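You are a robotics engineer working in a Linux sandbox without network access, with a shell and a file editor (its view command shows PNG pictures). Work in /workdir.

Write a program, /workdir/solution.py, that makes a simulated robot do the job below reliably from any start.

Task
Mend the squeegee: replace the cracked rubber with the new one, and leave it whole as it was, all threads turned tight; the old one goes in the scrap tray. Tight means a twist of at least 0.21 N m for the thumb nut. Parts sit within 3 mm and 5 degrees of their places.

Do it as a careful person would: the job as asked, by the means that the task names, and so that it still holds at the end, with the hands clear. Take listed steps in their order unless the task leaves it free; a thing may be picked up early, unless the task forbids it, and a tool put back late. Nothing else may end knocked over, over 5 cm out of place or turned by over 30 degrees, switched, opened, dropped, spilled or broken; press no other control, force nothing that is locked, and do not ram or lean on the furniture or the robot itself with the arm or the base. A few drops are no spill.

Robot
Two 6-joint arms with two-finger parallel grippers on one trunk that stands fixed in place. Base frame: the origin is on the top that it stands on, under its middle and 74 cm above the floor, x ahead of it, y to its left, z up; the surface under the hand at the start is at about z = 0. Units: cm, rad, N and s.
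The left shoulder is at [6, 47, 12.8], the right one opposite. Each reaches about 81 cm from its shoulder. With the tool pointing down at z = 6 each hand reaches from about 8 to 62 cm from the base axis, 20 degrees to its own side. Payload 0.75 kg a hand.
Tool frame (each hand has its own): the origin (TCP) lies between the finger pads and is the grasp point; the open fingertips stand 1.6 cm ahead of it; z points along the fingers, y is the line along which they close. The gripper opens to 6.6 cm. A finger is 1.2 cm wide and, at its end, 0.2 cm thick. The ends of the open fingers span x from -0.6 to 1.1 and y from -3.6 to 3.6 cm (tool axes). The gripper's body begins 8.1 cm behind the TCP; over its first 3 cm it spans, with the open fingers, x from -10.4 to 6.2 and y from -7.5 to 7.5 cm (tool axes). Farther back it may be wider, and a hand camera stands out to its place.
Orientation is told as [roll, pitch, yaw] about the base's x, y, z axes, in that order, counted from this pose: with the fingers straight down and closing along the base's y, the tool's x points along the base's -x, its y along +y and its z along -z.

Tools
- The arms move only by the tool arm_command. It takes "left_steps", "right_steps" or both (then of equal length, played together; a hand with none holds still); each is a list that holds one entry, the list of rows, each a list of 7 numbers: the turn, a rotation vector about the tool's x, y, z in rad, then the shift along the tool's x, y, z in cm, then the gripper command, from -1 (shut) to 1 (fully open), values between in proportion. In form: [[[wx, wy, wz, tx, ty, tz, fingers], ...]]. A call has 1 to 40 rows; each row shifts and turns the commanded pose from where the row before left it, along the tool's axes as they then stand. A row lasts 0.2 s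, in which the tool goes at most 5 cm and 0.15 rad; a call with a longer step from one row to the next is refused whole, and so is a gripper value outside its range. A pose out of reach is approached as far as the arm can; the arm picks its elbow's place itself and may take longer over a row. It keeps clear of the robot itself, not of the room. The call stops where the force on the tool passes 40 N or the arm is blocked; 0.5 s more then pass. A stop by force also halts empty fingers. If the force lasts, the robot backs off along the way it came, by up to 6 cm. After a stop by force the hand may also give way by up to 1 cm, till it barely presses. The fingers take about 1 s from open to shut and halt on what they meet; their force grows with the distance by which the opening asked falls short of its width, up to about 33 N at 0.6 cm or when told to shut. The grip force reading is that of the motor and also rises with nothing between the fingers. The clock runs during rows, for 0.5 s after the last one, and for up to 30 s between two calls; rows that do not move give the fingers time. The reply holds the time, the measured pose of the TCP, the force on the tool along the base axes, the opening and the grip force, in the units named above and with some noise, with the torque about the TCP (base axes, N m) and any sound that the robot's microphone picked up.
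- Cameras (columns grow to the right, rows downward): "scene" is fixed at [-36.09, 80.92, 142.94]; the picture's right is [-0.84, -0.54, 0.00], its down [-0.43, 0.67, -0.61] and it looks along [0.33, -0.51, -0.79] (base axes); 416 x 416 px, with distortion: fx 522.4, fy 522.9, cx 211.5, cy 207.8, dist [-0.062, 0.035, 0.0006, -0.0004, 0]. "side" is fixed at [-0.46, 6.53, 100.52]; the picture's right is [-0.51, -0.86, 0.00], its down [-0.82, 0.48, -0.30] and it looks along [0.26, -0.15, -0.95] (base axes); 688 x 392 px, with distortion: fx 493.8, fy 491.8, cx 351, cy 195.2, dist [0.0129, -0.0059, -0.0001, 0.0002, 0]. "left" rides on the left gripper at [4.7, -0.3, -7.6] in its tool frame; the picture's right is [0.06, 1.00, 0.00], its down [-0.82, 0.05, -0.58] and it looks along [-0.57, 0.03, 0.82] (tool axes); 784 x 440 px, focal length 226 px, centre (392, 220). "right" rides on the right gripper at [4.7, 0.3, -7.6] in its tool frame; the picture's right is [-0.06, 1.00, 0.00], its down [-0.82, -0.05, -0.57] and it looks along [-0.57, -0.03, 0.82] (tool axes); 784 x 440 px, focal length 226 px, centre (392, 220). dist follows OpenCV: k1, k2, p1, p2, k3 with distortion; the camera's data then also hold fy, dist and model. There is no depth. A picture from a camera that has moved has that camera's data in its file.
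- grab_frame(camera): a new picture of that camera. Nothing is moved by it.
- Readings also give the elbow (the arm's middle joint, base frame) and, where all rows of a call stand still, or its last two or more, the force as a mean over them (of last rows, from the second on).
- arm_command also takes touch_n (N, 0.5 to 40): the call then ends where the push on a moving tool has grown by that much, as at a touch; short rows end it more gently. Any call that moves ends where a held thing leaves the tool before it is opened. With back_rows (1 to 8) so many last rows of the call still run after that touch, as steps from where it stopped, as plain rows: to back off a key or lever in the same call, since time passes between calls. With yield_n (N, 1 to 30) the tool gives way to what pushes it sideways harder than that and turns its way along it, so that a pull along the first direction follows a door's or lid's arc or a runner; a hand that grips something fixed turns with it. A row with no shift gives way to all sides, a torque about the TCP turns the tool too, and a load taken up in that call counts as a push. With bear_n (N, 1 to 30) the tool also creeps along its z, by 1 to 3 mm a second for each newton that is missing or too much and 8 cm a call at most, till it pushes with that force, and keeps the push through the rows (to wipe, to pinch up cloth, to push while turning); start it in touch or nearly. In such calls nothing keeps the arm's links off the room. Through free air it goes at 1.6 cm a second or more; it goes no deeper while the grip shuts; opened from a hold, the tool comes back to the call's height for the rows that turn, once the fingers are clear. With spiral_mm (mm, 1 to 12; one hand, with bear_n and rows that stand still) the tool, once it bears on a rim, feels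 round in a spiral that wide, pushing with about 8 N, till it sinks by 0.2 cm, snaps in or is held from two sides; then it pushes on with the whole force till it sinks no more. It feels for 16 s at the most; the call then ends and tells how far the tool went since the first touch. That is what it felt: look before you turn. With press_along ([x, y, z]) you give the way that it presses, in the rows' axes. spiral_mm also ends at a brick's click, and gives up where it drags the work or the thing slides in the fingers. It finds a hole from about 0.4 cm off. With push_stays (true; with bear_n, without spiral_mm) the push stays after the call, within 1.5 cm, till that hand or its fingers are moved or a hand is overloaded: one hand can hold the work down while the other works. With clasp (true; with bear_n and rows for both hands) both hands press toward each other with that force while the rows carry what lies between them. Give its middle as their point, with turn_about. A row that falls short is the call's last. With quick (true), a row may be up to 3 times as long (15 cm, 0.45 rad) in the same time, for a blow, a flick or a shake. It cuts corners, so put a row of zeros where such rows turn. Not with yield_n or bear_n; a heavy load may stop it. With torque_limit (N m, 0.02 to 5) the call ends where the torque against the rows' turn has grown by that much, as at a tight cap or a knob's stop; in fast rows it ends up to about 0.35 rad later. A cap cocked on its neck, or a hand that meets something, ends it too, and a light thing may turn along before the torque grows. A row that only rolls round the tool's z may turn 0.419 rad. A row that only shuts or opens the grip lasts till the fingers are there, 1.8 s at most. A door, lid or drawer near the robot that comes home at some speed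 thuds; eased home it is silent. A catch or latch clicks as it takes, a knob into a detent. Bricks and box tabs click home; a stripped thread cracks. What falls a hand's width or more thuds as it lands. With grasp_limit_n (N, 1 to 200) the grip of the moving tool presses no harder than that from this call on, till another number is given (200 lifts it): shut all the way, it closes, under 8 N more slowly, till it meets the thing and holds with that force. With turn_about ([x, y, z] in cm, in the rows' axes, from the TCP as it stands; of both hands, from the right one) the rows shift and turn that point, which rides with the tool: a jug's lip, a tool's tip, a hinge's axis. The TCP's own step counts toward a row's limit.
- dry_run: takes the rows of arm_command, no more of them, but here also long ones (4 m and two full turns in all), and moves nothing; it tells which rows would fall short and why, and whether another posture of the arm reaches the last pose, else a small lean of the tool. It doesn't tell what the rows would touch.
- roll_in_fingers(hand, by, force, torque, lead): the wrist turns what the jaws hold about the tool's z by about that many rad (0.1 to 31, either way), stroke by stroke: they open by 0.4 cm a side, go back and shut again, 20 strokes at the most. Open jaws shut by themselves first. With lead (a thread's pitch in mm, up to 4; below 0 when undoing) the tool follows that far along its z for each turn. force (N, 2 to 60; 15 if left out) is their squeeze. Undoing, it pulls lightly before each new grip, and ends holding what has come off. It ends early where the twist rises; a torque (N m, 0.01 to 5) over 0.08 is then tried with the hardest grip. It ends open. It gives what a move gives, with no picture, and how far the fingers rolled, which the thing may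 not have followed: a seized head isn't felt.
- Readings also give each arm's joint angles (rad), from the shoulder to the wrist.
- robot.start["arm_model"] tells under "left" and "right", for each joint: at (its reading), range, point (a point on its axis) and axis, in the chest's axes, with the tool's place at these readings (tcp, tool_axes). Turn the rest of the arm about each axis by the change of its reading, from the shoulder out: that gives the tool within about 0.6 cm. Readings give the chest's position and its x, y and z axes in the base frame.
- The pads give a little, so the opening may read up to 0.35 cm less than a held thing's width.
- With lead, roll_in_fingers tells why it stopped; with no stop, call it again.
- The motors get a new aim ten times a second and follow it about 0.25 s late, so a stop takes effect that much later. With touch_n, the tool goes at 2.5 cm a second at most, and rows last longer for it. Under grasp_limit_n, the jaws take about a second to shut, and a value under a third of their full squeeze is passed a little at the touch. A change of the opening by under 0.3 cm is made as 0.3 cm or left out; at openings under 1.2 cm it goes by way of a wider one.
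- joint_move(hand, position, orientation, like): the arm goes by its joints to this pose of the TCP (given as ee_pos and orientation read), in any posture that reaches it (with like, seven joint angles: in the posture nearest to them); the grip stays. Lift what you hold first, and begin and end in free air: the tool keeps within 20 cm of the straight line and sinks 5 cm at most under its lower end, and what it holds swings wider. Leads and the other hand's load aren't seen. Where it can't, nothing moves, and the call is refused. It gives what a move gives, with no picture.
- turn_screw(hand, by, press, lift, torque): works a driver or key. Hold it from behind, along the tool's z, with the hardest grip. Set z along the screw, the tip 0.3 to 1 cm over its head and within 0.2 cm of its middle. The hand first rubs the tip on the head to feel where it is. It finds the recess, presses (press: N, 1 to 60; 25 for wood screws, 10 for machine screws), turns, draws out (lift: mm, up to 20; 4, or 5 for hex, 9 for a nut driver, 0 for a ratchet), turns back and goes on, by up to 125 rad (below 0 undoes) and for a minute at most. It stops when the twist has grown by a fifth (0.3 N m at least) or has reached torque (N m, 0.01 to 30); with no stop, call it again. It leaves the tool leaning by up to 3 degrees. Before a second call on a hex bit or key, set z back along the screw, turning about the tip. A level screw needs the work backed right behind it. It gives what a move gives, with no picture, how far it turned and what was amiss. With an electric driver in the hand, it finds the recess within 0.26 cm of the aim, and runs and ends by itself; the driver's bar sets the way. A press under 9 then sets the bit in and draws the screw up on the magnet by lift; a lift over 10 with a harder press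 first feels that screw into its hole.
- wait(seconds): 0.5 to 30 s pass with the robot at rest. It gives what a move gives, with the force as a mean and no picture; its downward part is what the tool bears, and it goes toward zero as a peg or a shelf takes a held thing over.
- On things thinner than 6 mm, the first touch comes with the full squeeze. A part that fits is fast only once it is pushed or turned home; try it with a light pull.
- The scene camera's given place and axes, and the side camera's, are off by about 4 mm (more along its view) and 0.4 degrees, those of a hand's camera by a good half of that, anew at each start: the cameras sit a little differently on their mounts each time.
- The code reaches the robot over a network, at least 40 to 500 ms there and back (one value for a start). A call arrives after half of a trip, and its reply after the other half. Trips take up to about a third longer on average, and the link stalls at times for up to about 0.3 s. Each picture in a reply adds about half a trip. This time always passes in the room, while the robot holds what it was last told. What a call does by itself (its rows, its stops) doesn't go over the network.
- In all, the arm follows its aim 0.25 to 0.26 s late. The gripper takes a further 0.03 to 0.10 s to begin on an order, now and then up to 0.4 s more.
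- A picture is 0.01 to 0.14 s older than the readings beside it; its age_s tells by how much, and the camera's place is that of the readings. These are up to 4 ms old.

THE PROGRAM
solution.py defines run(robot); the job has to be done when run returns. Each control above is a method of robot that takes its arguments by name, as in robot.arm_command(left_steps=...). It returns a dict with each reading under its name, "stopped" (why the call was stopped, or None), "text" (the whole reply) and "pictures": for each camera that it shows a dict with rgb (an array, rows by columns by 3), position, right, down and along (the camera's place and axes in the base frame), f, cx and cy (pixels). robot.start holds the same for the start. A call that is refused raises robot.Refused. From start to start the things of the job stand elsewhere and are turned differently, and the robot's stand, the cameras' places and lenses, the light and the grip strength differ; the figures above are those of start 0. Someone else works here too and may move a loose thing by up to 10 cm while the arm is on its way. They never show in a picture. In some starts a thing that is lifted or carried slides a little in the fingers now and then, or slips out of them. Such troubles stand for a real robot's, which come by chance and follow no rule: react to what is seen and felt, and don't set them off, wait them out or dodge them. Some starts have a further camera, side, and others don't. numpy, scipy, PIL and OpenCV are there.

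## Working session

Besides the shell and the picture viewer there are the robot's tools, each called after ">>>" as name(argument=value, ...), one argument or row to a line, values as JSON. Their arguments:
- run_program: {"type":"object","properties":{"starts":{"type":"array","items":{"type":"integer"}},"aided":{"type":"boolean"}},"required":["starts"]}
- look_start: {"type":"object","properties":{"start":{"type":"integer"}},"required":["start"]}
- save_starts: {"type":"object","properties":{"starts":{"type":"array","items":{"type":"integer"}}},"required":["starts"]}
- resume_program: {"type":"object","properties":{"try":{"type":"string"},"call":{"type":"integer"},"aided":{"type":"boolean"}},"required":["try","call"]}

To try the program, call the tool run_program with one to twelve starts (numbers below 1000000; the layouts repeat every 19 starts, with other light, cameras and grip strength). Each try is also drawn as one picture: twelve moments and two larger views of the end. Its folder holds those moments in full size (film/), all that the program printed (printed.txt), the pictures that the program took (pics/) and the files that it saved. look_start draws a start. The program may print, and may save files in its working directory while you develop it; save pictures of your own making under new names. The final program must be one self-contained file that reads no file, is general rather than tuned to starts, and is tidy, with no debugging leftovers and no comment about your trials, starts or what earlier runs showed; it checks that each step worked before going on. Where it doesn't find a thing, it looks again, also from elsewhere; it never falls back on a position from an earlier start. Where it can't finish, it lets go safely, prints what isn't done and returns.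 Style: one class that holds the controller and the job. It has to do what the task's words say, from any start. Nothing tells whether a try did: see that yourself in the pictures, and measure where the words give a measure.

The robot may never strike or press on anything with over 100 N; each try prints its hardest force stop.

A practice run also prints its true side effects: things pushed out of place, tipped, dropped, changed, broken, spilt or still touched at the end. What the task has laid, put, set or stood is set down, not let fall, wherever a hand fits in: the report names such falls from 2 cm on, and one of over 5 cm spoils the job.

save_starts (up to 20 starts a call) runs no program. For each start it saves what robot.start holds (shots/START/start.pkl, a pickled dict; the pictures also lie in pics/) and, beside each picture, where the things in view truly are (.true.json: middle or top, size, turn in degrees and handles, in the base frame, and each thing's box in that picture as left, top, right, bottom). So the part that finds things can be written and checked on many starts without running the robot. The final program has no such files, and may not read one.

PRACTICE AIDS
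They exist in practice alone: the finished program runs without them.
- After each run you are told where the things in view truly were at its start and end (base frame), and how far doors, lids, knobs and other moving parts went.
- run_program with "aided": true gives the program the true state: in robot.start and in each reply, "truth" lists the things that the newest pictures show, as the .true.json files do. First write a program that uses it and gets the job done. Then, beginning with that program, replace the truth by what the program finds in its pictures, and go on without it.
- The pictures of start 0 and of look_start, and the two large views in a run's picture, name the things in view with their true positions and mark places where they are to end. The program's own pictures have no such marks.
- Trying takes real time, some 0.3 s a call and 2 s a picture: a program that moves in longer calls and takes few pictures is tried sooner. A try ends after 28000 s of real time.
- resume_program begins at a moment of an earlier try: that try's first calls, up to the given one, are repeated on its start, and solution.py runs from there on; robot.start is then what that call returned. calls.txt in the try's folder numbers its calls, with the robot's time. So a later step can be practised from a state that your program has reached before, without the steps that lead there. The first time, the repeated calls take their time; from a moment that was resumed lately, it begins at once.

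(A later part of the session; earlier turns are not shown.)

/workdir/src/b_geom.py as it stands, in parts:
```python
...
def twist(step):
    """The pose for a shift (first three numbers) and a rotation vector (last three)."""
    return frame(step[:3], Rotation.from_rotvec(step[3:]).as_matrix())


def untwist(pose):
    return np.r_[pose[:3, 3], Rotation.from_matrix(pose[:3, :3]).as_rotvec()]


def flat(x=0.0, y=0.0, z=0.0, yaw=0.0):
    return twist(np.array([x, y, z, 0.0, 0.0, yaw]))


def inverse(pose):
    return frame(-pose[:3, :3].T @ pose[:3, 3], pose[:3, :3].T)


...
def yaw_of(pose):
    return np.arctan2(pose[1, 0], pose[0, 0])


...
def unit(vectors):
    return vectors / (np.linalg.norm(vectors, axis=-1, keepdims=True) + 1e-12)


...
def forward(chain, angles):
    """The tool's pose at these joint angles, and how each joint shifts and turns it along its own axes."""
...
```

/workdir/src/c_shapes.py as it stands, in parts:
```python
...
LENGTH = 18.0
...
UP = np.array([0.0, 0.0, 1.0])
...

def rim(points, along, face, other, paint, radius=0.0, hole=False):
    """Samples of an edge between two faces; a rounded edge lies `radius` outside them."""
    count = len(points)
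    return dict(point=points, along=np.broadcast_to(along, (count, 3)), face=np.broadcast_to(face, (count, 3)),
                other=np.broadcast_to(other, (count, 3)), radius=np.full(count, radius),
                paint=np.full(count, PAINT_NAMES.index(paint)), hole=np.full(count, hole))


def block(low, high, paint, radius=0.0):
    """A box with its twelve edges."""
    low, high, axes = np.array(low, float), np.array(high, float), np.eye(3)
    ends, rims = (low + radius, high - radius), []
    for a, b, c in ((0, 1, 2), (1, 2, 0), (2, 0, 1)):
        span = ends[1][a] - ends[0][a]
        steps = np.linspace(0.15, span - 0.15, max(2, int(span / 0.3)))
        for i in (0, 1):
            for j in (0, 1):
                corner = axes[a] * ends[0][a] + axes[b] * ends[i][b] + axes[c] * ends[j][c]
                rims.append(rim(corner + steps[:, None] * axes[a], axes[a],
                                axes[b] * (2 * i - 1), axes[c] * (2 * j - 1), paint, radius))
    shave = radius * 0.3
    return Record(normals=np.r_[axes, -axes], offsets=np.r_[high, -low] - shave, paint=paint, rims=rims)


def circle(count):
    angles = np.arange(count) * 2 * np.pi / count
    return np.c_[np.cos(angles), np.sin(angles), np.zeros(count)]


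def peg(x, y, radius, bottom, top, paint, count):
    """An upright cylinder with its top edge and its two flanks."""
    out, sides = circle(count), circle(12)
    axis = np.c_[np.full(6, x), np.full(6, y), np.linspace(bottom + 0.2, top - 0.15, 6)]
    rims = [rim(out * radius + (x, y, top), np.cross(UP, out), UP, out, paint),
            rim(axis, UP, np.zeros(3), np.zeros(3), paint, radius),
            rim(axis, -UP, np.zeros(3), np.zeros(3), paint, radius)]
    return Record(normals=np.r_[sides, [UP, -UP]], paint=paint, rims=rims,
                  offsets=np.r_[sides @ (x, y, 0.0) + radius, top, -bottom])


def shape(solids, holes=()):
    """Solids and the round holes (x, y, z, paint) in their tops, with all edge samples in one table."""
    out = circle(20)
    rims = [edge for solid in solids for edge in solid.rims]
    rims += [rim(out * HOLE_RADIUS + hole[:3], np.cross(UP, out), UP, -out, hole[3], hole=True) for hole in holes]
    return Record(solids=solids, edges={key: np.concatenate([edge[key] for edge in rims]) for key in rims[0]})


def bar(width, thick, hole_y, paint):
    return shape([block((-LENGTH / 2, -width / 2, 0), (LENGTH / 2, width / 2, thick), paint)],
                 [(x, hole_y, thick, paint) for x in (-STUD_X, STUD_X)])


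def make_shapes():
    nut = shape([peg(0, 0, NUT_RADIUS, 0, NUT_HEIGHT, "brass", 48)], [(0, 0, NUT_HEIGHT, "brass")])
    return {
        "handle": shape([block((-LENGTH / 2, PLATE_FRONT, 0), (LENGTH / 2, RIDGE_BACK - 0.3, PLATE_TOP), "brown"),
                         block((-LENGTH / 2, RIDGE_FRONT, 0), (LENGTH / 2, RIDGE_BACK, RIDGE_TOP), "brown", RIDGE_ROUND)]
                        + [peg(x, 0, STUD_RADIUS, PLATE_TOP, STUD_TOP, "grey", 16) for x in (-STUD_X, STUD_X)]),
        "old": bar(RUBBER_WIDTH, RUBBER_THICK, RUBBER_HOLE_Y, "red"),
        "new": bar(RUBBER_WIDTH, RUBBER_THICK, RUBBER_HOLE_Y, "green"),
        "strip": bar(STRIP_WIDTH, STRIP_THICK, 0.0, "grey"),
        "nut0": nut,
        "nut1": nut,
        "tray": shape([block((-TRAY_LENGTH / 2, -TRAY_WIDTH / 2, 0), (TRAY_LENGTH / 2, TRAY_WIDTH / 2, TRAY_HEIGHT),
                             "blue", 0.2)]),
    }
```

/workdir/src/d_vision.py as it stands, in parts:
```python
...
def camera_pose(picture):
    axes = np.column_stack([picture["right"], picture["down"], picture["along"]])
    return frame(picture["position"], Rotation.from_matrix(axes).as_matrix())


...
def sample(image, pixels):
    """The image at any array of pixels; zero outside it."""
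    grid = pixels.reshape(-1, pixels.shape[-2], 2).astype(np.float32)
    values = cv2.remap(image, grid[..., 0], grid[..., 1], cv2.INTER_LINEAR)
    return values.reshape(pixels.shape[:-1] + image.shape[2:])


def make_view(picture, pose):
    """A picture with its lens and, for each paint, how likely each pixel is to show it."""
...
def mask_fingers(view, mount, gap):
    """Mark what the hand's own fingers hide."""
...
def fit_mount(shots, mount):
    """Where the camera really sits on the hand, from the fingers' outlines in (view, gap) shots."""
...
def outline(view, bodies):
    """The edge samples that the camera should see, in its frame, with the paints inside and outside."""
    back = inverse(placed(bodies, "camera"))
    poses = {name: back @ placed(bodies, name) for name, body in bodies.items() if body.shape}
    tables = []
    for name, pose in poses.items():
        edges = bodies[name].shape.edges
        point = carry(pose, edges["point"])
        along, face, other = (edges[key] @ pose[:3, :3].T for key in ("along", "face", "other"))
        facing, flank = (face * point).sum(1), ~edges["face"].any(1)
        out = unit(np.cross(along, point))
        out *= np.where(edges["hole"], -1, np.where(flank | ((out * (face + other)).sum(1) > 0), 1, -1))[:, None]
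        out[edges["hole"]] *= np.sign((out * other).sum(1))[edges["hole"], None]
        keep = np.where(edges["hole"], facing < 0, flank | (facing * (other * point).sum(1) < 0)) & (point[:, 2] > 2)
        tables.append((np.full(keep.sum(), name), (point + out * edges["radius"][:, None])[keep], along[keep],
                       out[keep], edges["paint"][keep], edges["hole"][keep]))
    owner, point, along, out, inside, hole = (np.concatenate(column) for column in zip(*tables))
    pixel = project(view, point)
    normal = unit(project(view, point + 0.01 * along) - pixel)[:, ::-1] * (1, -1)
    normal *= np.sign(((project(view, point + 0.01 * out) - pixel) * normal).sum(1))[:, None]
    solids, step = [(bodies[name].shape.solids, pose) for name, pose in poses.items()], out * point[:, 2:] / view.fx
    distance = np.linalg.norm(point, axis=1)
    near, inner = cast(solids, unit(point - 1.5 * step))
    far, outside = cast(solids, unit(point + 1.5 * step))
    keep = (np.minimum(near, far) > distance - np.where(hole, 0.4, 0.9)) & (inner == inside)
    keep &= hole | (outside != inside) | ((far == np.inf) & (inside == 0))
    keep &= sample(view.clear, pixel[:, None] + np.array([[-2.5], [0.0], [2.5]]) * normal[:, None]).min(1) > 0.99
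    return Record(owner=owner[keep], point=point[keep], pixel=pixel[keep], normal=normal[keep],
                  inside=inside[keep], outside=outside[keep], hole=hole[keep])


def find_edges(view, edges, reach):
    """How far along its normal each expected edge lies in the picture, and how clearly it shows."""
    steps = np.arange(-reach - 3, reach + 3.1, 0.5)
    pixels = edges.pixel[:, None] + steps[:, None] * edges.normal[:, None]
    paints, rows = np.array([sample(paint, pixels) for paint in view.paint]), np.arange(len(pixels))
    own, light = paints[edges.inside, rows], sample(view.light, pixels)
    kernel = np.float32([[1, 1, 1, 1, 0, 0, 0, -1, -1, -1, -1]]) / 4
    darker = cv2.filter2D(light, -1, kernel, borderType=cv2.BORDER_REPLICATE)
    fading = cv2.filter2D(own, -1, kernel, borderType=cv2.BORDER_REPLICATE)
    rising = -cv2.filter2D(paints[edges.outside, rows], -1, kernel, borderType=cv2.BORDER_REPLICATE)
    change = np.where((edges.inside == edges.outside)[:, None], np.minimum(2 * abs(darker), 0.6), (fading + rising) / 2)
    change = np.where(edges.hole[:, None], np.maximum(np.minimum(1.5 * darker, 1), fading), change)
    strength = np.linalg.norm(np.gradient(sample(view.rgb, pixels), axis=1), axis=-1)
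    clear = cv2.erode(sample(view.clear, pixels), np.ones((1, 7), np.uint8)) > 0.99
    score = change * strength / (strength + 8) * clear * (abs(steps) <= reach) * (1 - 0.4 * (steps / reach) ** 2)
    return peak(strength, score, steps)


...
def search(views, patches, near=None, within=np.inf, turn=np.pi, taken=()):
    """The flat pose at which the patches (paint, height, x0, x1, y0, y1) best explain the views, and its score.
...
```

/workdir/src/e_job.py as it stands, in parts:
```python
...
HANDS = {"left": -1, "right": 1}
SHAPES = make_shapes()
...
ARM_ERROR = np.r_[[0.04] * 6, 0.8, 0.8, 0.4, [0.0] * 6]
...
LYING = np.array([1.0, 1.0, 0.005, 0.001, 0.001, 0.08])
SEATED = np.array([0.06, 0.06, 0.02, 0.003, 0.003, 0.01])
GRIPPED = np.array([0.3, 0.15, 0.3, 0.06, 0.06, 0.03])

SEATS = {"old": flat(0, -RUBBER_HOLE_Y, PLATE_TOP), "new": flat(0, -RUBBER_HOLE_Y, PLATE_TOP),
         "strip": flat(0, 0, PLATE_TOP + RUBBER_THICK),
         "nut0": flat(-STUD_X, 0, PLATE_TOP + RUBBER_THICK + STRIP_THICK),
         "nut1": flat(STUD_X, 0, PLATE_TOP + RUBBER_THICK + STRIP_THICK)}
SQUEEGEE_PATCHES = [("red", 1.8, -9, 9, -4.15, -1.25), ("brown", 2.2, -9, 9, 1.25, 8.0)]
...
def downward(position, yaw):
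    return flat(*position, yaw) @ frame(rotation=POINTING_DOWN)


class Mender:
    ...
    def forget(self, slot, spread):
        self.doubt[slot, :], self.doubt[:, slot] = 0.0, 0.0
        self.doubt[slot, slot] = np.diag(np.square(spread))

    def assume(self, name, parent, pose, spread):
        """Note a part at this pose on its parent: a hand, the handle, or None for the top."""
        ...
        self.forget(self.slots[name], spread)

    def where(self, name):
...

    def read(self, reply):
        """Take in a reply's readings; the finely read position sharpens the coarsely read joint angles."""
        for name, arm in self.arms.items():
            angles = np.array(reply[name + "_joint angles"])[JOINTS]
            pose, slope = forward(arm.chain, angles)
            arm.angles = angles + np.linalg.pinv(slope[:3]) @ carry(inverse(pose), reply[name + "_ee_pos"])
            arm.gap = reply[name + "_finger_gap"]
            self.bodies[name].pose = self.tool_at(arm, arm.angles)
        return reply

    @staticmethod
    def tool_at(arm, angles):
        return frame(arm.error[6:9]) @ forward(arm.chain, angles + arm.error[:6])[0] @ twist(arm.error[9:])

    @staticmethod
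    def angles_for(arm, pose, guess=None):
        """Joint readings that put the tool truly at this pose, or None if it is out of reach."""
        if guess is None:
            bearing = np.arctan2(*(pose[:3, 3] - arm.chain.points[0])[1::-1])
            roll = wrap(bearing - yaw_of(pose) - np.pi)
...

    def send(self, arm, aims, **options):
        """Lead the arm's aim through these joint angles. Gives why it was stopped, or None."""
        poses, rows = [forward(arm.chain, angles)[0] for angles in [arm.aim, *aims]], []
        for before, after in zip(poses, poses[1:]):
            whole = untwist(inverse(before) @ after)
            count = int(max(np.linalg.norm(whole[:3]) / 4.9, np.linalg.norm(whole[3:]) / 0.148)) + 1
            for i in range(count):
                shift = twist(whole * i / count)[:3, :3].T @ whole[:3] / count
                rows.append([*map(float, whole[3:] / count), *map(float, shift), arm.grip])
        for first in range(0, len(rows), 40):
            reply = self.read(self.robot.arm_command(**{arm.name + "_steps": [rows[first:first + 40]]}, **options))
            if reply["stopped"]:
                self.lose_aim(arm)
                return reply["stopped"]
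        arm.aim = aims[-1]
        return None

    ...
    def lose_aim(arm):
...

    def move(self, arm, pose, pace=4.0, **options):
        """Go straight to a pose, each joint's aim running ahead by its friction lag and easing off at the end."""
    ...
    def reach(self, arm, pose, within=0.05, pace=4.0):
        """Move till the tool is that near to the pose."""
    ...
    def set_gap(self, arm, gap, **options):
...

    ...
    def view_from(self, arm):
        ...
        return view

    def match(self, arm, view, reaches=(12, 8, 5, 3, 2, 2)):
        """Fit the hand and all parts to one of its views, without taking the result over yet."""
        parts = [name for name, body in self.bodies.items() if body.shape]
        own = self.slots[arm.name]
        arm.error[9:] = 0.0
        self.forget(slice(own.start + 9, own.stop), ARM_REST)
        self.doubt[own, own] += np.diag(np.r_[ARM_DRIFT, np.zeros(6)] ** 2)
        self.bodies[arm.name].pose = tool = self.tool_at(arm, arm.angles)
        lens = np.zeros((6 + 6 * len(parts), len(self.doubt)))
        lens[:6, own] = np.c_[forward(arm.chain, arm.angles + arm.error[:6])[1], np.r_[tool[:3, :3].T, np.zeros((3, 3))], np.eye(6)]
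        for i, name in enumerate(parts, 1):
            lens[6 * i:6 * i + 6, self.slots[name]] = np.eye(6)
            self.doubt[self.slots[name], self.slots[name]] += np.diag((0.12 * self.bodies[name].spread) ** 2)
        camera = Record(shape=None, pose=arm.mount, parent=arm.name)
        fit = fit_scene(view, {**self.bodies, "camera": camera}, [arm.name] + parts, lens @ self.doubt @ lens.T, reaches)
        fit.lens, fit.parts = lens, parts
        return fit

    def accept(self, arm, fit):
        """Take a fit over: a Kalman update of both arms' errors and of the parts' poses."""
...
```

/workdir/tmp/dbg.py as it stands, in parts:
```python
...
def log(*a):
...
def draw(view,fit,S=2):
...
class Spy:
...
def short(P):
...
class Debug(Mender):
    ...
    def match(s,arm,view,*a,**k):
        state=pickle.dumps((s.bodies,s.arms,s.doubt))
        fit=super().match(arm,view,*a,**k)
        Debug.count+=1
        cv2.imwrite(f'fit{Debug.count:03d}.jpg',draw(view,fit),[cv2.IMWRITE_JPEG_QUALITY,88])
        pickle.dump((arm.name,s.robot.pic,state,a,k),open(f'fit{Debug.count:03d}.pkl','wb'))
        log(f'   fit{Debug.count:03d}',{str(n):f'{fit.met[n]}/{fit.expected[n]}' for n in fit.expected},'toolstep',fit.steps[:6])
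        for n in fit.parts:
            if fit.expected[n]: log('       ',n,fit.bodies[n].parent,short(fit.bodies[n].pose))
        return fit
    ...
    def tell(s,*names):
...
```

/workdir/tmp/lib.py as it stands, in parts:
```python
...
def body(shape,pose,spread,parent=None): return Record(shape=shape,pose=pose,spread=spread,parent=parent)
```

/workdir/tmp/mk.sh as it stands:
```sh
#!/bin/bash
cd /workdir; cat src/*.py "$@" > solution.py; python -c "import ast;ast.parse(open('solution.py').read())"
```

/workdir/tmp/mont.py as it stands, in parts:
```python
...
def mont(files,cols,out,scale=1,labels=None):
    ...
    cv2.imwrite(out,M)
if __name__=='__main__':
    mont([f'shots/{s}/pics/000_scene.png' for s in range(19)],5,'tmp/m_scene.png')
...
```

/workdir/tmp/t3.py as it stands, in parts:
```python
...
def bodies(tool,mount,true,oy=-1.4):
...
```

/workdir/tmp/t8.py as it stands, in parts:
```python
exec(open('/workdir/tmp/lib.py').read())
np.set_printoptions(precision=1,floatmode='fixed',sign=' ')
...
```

```bash
cd /workdir; python - <<'EOF'
s=open('src/c_shapes.py').read()
s=s.replace('''def rim(points, along, face, other, paint, radius=0.0, hole=False):
    """Samples of an edge between two faces; a rounded edge lies `radius` outside them."""''','''# An edge shows where it is an outline. Bright metal mirrors what is round it in its flanks, so of that
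# only the lip of the top face counts, as of a hole.
OUTLINE, LIP, HOLE = range(3)


def rim(points, along, face, other, paint, radius=0.0, kind=OUTLINE):
    """Samples of an edge between two faces; a rounded edge lies `radius` outside them."""''').replace("hole=np.full(count, hole))","kind=np.full(count, kind))")
s=s.replace('''def block(low, high, paint, radius=0.0):
    """A box with its twelve edges."""
    low, high, axes = np.array(low, float), np.array(high, float), np.eye(3)
    ends, rims = (low + radius, high - radius), []
    for a, b, c in ((0, 1, 2), (1, 2, 0), (2, 0, 1)):
''','''def block(low, high, paint, radius=0.0, kind=OUTLINE):
    """A box with its edges."""
    low, high, axes = np.array(low, float), np.array(high, float), np.eye(3)
    ends, rims = (low + radius, high - radius), []
    for a, b, c in ((0, 2, 1), (1, 2, 0), (2, 0, 1))[:3 if kind == OUTLINE else 2]:
''').replace("axes[c] * (2 * j - 1), paint, radius))","axes[c] * (2 * j - 1), paint, radius, kind))")
s=s.replace('''    """An upright cylinder with its top edge and its two flanks."""
    out, sides = circle(count), circle(12)
    axis = np.c_[np.full(6, x), np.full(6, y), np.linspace(bottom + 0.2, top - 0.15, 6)]
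    rims = [rim(out * radius + (x, y, top), np.cross(UP, out), UP, out, paint),
''','''    """An upright metal cylinder with the lip of its top and its two flanks."""
    out, sides = circle(count), circle(12)
    axis = np.c_[np.full(6, x), np.full(6, y), np.linspace(bottom + 0.2, top - 0.15, 6)]
    rims = [rim(out * radius + (x, y, top), np.cross(UP, out), UP, out, paint, kind=LIP),
''').replace("hole[3], hole=True)","hole[3], kind=HOLE)")
s=s.replace('''def bar(width, thick, hole_y, paint):
    return shape([block((-LENGTH / 2, -width / 2, 0), (LENGTH / 2, width / 2, thick), paint)],''','''def bar(width, thick, hole_y, paint, kind=OUTLINE):
    return shape([block((-LENGTH / 2, -width / 2, 0), (LENGTH / 2, width / 2, thick), paint, kind=kind)],''').replace('0.0, "grey"),','0.0, "grey", LIP),')
open('src/c_shapes.py','w').write(s)
s=open('src/d_vision.py').read()
a=s.index('        facing, flank = '); b=s.index('    owner, point, along')
s=s[:a]+'''        facing, flank, lip = (face * point).sum(1), ~edges["face"].any(1), edges["kind"] != OUTLINE
        out = unit(np.cross(along, point))
        out *= np.where(flank | ((out * np.where(lip[:, None], other, face + other)).sum(1) > 0), 1, -1)[:, None]
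        keep = np.where(lip, facing < 0, flank | (facing * (other * point).sum(1) < 0)) & (point[:, 2] > 2)
        tables.append((np.full(keep.sum(), name), (point + out * edges["radius"][:, None])[keep], along[keep],
                       out[keep], edges["paint"][keep], edges["kind"][keep]))
'''+s[b:]
s=s.replace("owner, point, along, out, inside, hole = ","owner, point, along, out, inside, kind = ")
s=s.replace("np.where(hole, 0.4, 0.9)","np.where(kind == OUTLINE, 0.9, 0.4)")
s=s.replace("keep &= hole | (outside != inside) | ((far == np.inf) & (inside == 0))","keep &= (kind != OUTLINE) | (outside != inside)")
s=s.replace("hole=hole[keep])","hole=kind[keep] == HOLE)")
a=s.index('    own, light = '); b=s.index('    strength = np.linalg.norm(np.gradient(sample(view.rgb')
s=s[:a]+'''    kernel = np.float32([[1, 1, 1, 1, 0, 0, 0, -1, -1, -1, -1]]) / 4
    colours = sample(view.rgb, pixels)
    darker, fading, falling = (cv2.filter2D(profile, -1, kernel, borderType=cv2.BORDER_REPLICATE) for profile in
                               (np.log(colours + 8), paints[edges.inside, rows], paints[edges.outside, rows]))
    within = np.roll(paints[edges.inside, rows], 4, axis=1)
    change = np.where((edges.inside == edges.outside)[:, None], np.minimum(2 * abs(darker).max(-1), 0.7) * within,
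                      (fading - falling) / 2)
    change = np.where(edges.hole[:, None], np.maximum(np.minimum(1.5 * darker.mean(-1), 1), fading), change)
'''+s[b:].replace("np.gradient(sample(view.rgb, pixels), axis=1)","np.gradient(colours, axis=1)")
open('src/d_vision.py','w').write(s)
s=open('src/e_job.py').read()
s=s.replace('''            count = int(max(np.linalg.norm(whole[:3]) / 4.9, np.linalg.norm(whole[3:]) / 0.148)) + 1
''','''            count = int(max(np.linalg.norm(whole[:3]) / 4.9, np.linalg.norm(whole[3:]) / 0.148)) + 1
''')
a=s.index('    def send('); b=s.index('    @staticmethod\n    def lose_aim')
s=s[:a]+'''    def play_rows(self, arm, rows, aim, **options):
        """Play rows (turn, shift) that lead the arm's aim to these angles. Gives why it was stopped, or None."""
        rows = [[*map(float, row), arm.grip] for row in rows]
        for first in range(0, len(rows), 40):
            reply = self.read(self.robot.arm_command(**{arm.name + "_steps": [rows[first:first + 40]]}, **options))
            if reply["stopped"]:
                self.lose_aim(arm)
                return reply["stopped"]
        arm.aim = aim
        return None

    def send(self, arm, aims, **options):
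        """Lead the arm's aim through these joint angles."""
        poses, rows = [forward(arm.chain, angles)[0] for angles in [arm.aim, *aims]], []
        for before, after in zip(poses, poses[1:]):
            whole = untwist(inverse(before) @ after)
            count = int(max(np.linalg.norm(whole[:3]) / 4.9, np.linalg.norm(whole[3:]) / 0.148)) + 1
            rows += [np.r_[whole[3:], whole[:3] @ twist(whole * i / count)[:3, :3]] / count for i in range(count)]
        return self.play_rows(arm, rows, aims[-1], **options)

    def roll(self, arm, angle, pace=0.41, **options):
        """Roll the wrist by an angle; above zero is clockwise as seen from above."""
        count = int(abs(angle) / pace) + 1
        aim = arm.aim + np.r_[np.zeros(5), arm.side * angle]
        return self.play_rows(arm, [(0, 0, angle / count, 0, 0, 0)] * count, aim, **options)

'''+s[b:]
open('src/e_job.py','w').write(s)
EOF
cat >> tmp/dbg.py <<'EOF'
    def save(s,tag=''):
        pickle.dump({k:v for k,v in vars(s).items() if k!='robot'},open(f'state{s.robot.n:03d}{tag}.pkl','wb')); log('SAVED',s.robot.n,tag)
    @classmethod
    def load(cls,robot,path):
        s=cls.__new__(cls); vars(s).update(pickle.load(open(path,'rb'))); s.robot=robot
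        for n,b in s.bodies.items():
            if b.shape: b.shape=SHAPES[n]
        return s
EOF
cat > tmp/refit.py <<'EOF'
import glob,sys
for _f in sorted(glob.glob('/workdir/src/*.py'))+['/workdir/tmp/dbg.py']: exec(compile(open(_f).read(),_f,'exec'))
sys.path.insert(0,'/workdir/tmp')
from mont import mont
def restore(path):
    name,pic,state,a,k=pickle.load(open(path,'rb'))
    s=Mender.__new__(Mender); s.bodies,s.arms,s.doubt=pickle.loads(state)
    s.slots={};size=0
    for n,l in [(h,len(ARM_ERROR)) for h in HANDS]+[(p,6) for p in SHAPES]: s.slots[n]=slice(size,size+l); size+=l
    for n,b in s.bodies.items():
        if b.shape: b.shape=SHAPES[n]
    arm=s.arms[name]
    v=make_view(pic,s.where(name)@arm.mount); mask_fingers(v,arm.mount,arm.gap)
    return s,arm,v,a,k
def report(fit):
    print({str(n):f'{fit.met[n]}/{fit.expected[n]}' for n in fit.expected})
    for n in fit.parts:
        if fit.expected[n]: print('      ',n,fit.bodies[n].parent,short(fit.bodies[n].pose))
if __name__=='__main__':
    ims=[]
    for p in sys.argv[2:]:
        s,arm,v,a,k=restore(f'{sys.argv[1]}/fit{int(p):03d}.pkl')
        fit=s.match(arm,v,*a,**k); report(fit); ims.append(draw(v,fit)[:620,250:1400])
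    mont(ims,2 if len(ims)>2 else 1,'/workdir/tmp/m1.png',0.85 if len(ims)>2 else 1)
EOF
python tmp/refit.py runs/005_start0 1 2 6 9
```

```text
{'handle': '102/110', 'old': '34/43', 'strip': '105/107', 'nut0': '64/76', 'nut1': '74/74'}
       handle None [26.4, -7.49, 0.0, -0.0, -0.0, -109.82]
       old handle [-0.0, -1.38, 0.91, -0.02, -0.01, -0.07]
       strip handle [0.0, 0.0, 1.8, 0.07, 0.02, 0.0]
       nut0 handle [-4.99, 0.01, 2.6, 0.01, 0.01, 0.0]
       nut1 handle [4.98, 0.02, 2.6, 0.0, -0.0, -0.0]
{'handle': '99/105', 'old': '25/27', 'strip': '81/81', 'nut0': '37/39', 'nut1': '71/73'}
       handle None [26.43, -7.47, 0.0, -0.0, -0.0, -110.02]
       old handle [0.0, -1.41, 0.92, -0.04, -0.04, -0.15]
       strip handle [-0.0, 0.05, 1.79, 0.13, -0.01, -0.15]
       nut0 handle [-5.0, 0.01, 2.6, 0.0, -0.0, -0.01]
       nut1 handle [5.0, 0.01, 2.6, 0.01, 0.01, 0.05]
{'handle': '65/71', 'old': '30/30', 'strip': '1/67', 'nut0': '51/58', 'nut1': '63/71'}
       handle None [26.48, -7.65, 0.0, -0.0, -0.0, -111.19]
       old handle [0.0, -1.41, 0.89, 0.02, -0.17, -0.05]
       strip handle [-0.01, 0.23, 1.81, -0.04, 0.05, 0.01]
       nut0 handle [-5.0, -0.01, 2.6, 0.02, 0.02, 0.05]
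       nut1 handle [5.0, 0.02, 2.59, 0.02, -0.01, 0.11]
{'handle': '59/60', 'old': '83/113', 'strip': '4/80', 'nut0': '50/60', 'nut1': '70/71'}
       handle None [26.46, -7.71, -0.0, 0.01, 0.03, -110.33]
       old handle [0.01, -1.4, 0.89, 0.1, -0.07, -0.0]
       strip handle [-0.01, 0.24, 1.81, -0.05, 0.06, 0.03]
       nut0 handle [-4.99, -0.01, 2.6, 0.01, 0.13, 0.02]
       nut1 handle [5.01, -0.02, 2.76, -0.51, 0.0, 0.13]
```

View /workdir/tmp/m1.png

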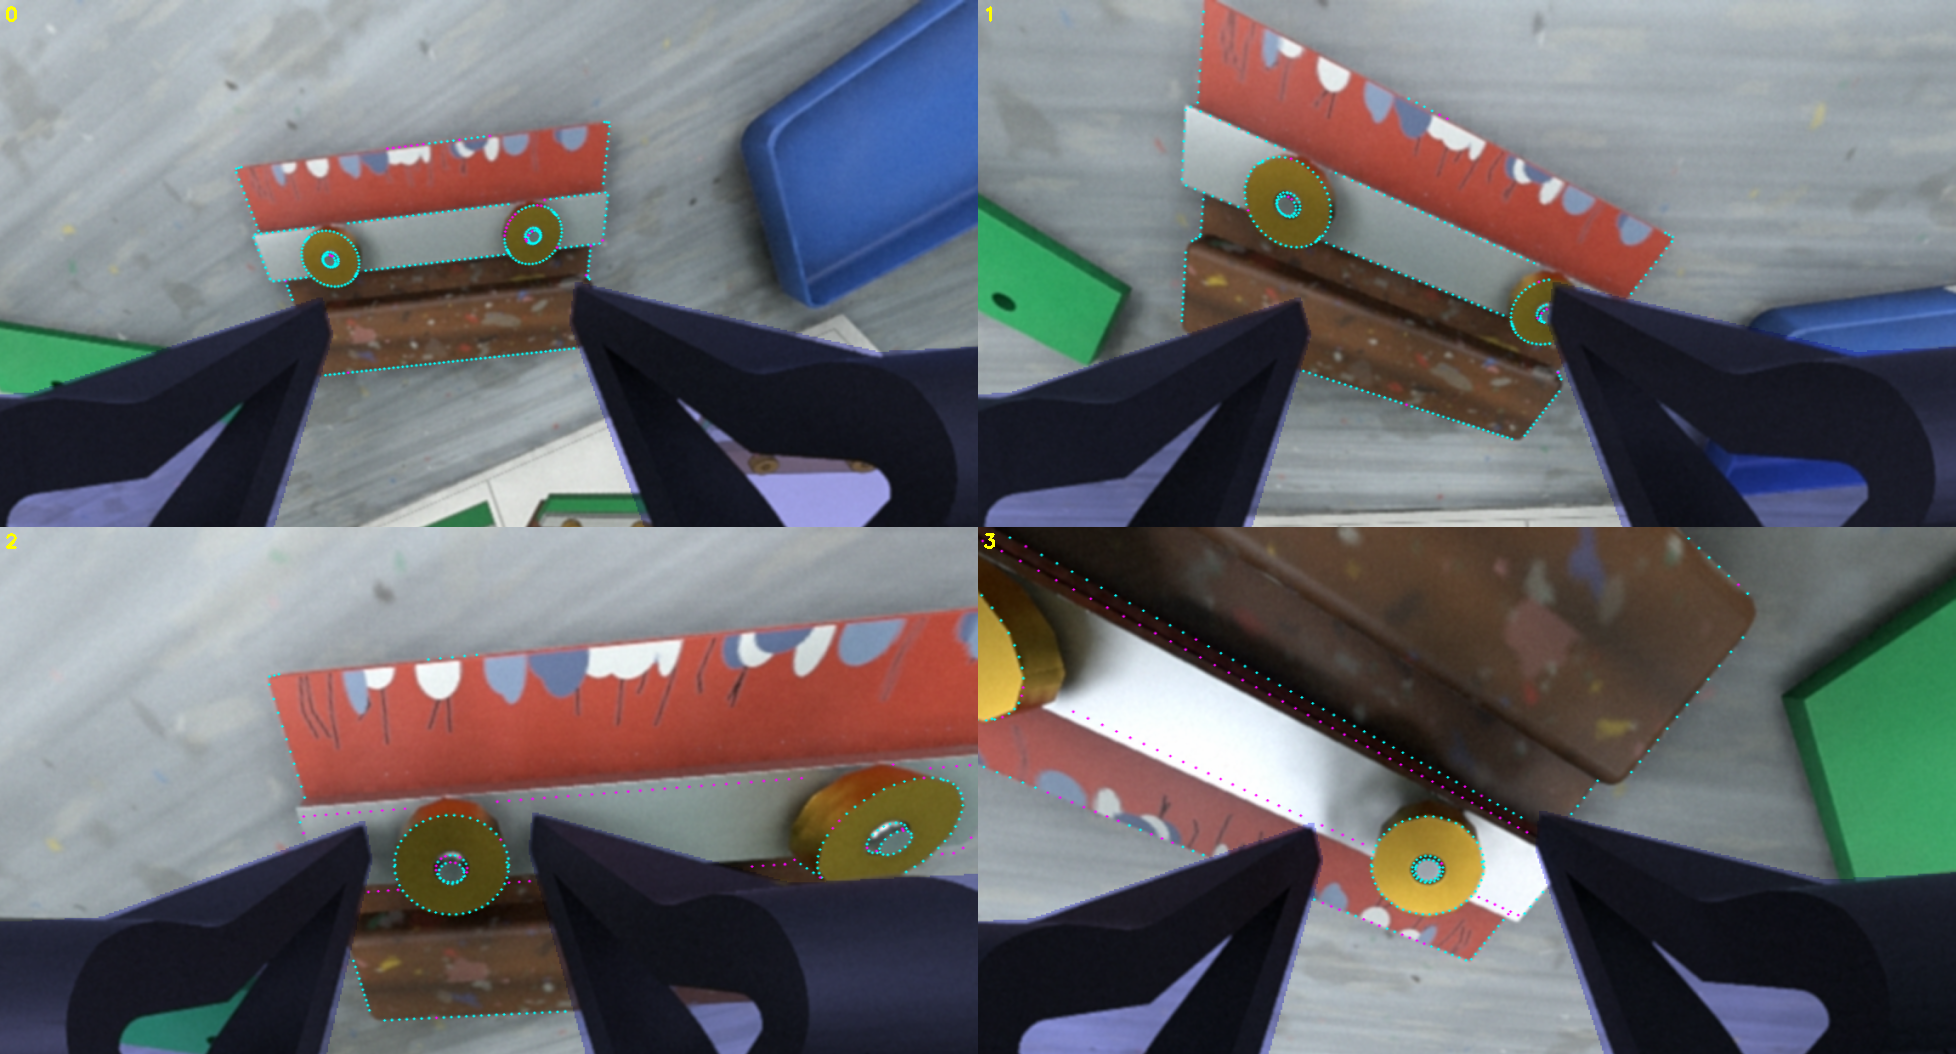

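```bash
cd /workdir; python - <<'EOF'
s=open('src/e_job.py').read()
s=s.replace('''            lens[6 * i:6 * i + 6, self.slots[name]] = np.eye(6)
            self.doubt[self.slots[name], self.slots[name]] += np.diag((0.12 * self.bodies[name].spread) ** 2)
''','''            slot, body = self.slots[name], self.bodies[name]
            lens[6 * i:6 * i + 6, slot] = np.eye(6)
            if body.parent is None:
                self.doubt[slot, slot] += np.diag((0.12 * body.spread) ** 2)
            else:
                self.forget(slot, body.spread)
''')
s=s.replace('GRIPPED =','THREADED = np.array([0.01, 0.01, 0.2, 0.002, 0.002, 0.002])\nGRIPPED =')
open('src/e_job.py','w').write(s)
EOF
cat > tmp/x3.py <<'EOF'

class Exp(Debug):
    def look(s,arm,*a):
        v=s.view_from(arm); f=s.match(arm,v,*a); s.accept(arm,f); s.tell('nut','strip'); return f
    def prepare(s):
        st=s.robot.start
        for n,arm in s.arms.items():
            arm.mount,q=fit_mount([(make_view(st['pictures'][n],camera_pose(st['pictures'][n])),arm.gap)],arm.mount); log('mount',n,q)
        T={t['name']:t for t in st['truth']}; t=T['clamp strip']
        s.assume('handle',None,flat(*t['centre'][:2],0,np.radians(t['yaw'])),LYING*[.1,.1,1,1,1,.1])
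        for n in ('old','strip','nut0','nut1'): s.assume(n,'handle',SEATS[n],THREADED if 'nut' in n else SEATED)
        L,R=s.arms['left'],s.arms['right']
        s.move(L,downward((25,40,26),0))
        H=s.where('handle'); yaw=yaw_of(H)+np.pi/2
        s.move(R,downward(H[:3,3]+(0,0,16),yaw))
        v=s.view_from(R); P,sc=search([v],SQUEEGEE_PATCHES,H,6,0.3); log('search',sc,short(P))
        s.assume('handle',None,P,LYING)
        s.accept(R,s.match(R,v,(16,12,8,5,3,2,2)))
        s.reach(R,downward(s.where('handle')[:3,3]+(0,0,10),yaw+0.5),0.3); s.look(R)
        return R,yaw
    def yaw_for_roll(s,arm,p,roll):
        return np.arctan2(*(p-arm.chain.points[0])[1::-1])-roll
def run(robot):
    s=Exp(Spy(robot))
    R,yaw=s.prepare()
    s.set_gap(R,4.0)
    y0=s.yaw_for_roll(R,s.where('nut1')[:3,3],2.85)
    for z in (4.5,1.9):
        s.reach(R,downward(s.where('nut1')[:3,3]+(0,0,z),y0),0.15); s.look(R)
    for i in range(15):
        s.reach(R,downward(s.where('nut1')[:3,3]+(0,0,1.9),y0),0.08)
        s.set_gap(R,0,grasp_limit_n=200 if i==0 else 12)
        s.roll(R,-5.7)
        s.set_gap(R,3.8)
        s.roll(R,5.7)
        s.look(R); s.save()
EOF
tmp/mk.sh tmp/dbg.py tmp/x3.py
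```

```text
(no output)
```

>>> run_program(
  starts=[0],
  aided=true,
)

```text
start 0: the program ran to its end; ended at 263 s after 119 calls; force stops 0; side effects: none; picture: runs/007_start0/film.png
truly, at the start (base frame, cm): squeegee handle middle [28.7, -7.6, 2.2], turned -112.0 degrees; new rubber middle [24.9, -29.3, 0.5], turned -131.0 degrees; clamp strip middle [25.7, -6.5, 2.2], turned -112.0 degrees; thumb nut middle [27.5, -1.8, 3.3], turned -112.0 degrees; thumb nut middle [23.8, -11.1, 3.3], turned -112.0 degrees; cracked rubber middle [24.4, -5.9, 1.4], turned -112.0 degrees; scrap top [32.6, 21.9, 0.4], turned -79.0 degrees; scrap tray middle [32.6, 21.9, 1.3], turned -79.0 degrees; squeegee leaflet middle [54.8, -5.0, 13.3], turned -85.0 degrees
truly, at the end (base frame, cm): squeegee handle middle [28.2, -8.3, 2.2], turned -109.0 degrees; new rubber middle [24.9, -29.3, 0.5], turned -131.0 degrees; clamp strip middle [25.1, -7.2, 2.2], turned -109.0 degrees; thumb nut middle [26.7, -2.5, 3.3], turned -109.0 degrees; thumb nut middle [23.5, -11.9, 4.1], turned 24.0 degrees; cracked rubber middle [23.8, -6.8, 1.4], turned -109.0 degrees; scrap top [32.6, 21.9, 0.4], turned -79.0 degrees; squeegee leaflet middle [54.8, -5.0, 13.3], turned -85.0 degrees; scrap tray middle [32.6, 21.9, 1.3], turned -79.0 degrees
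```

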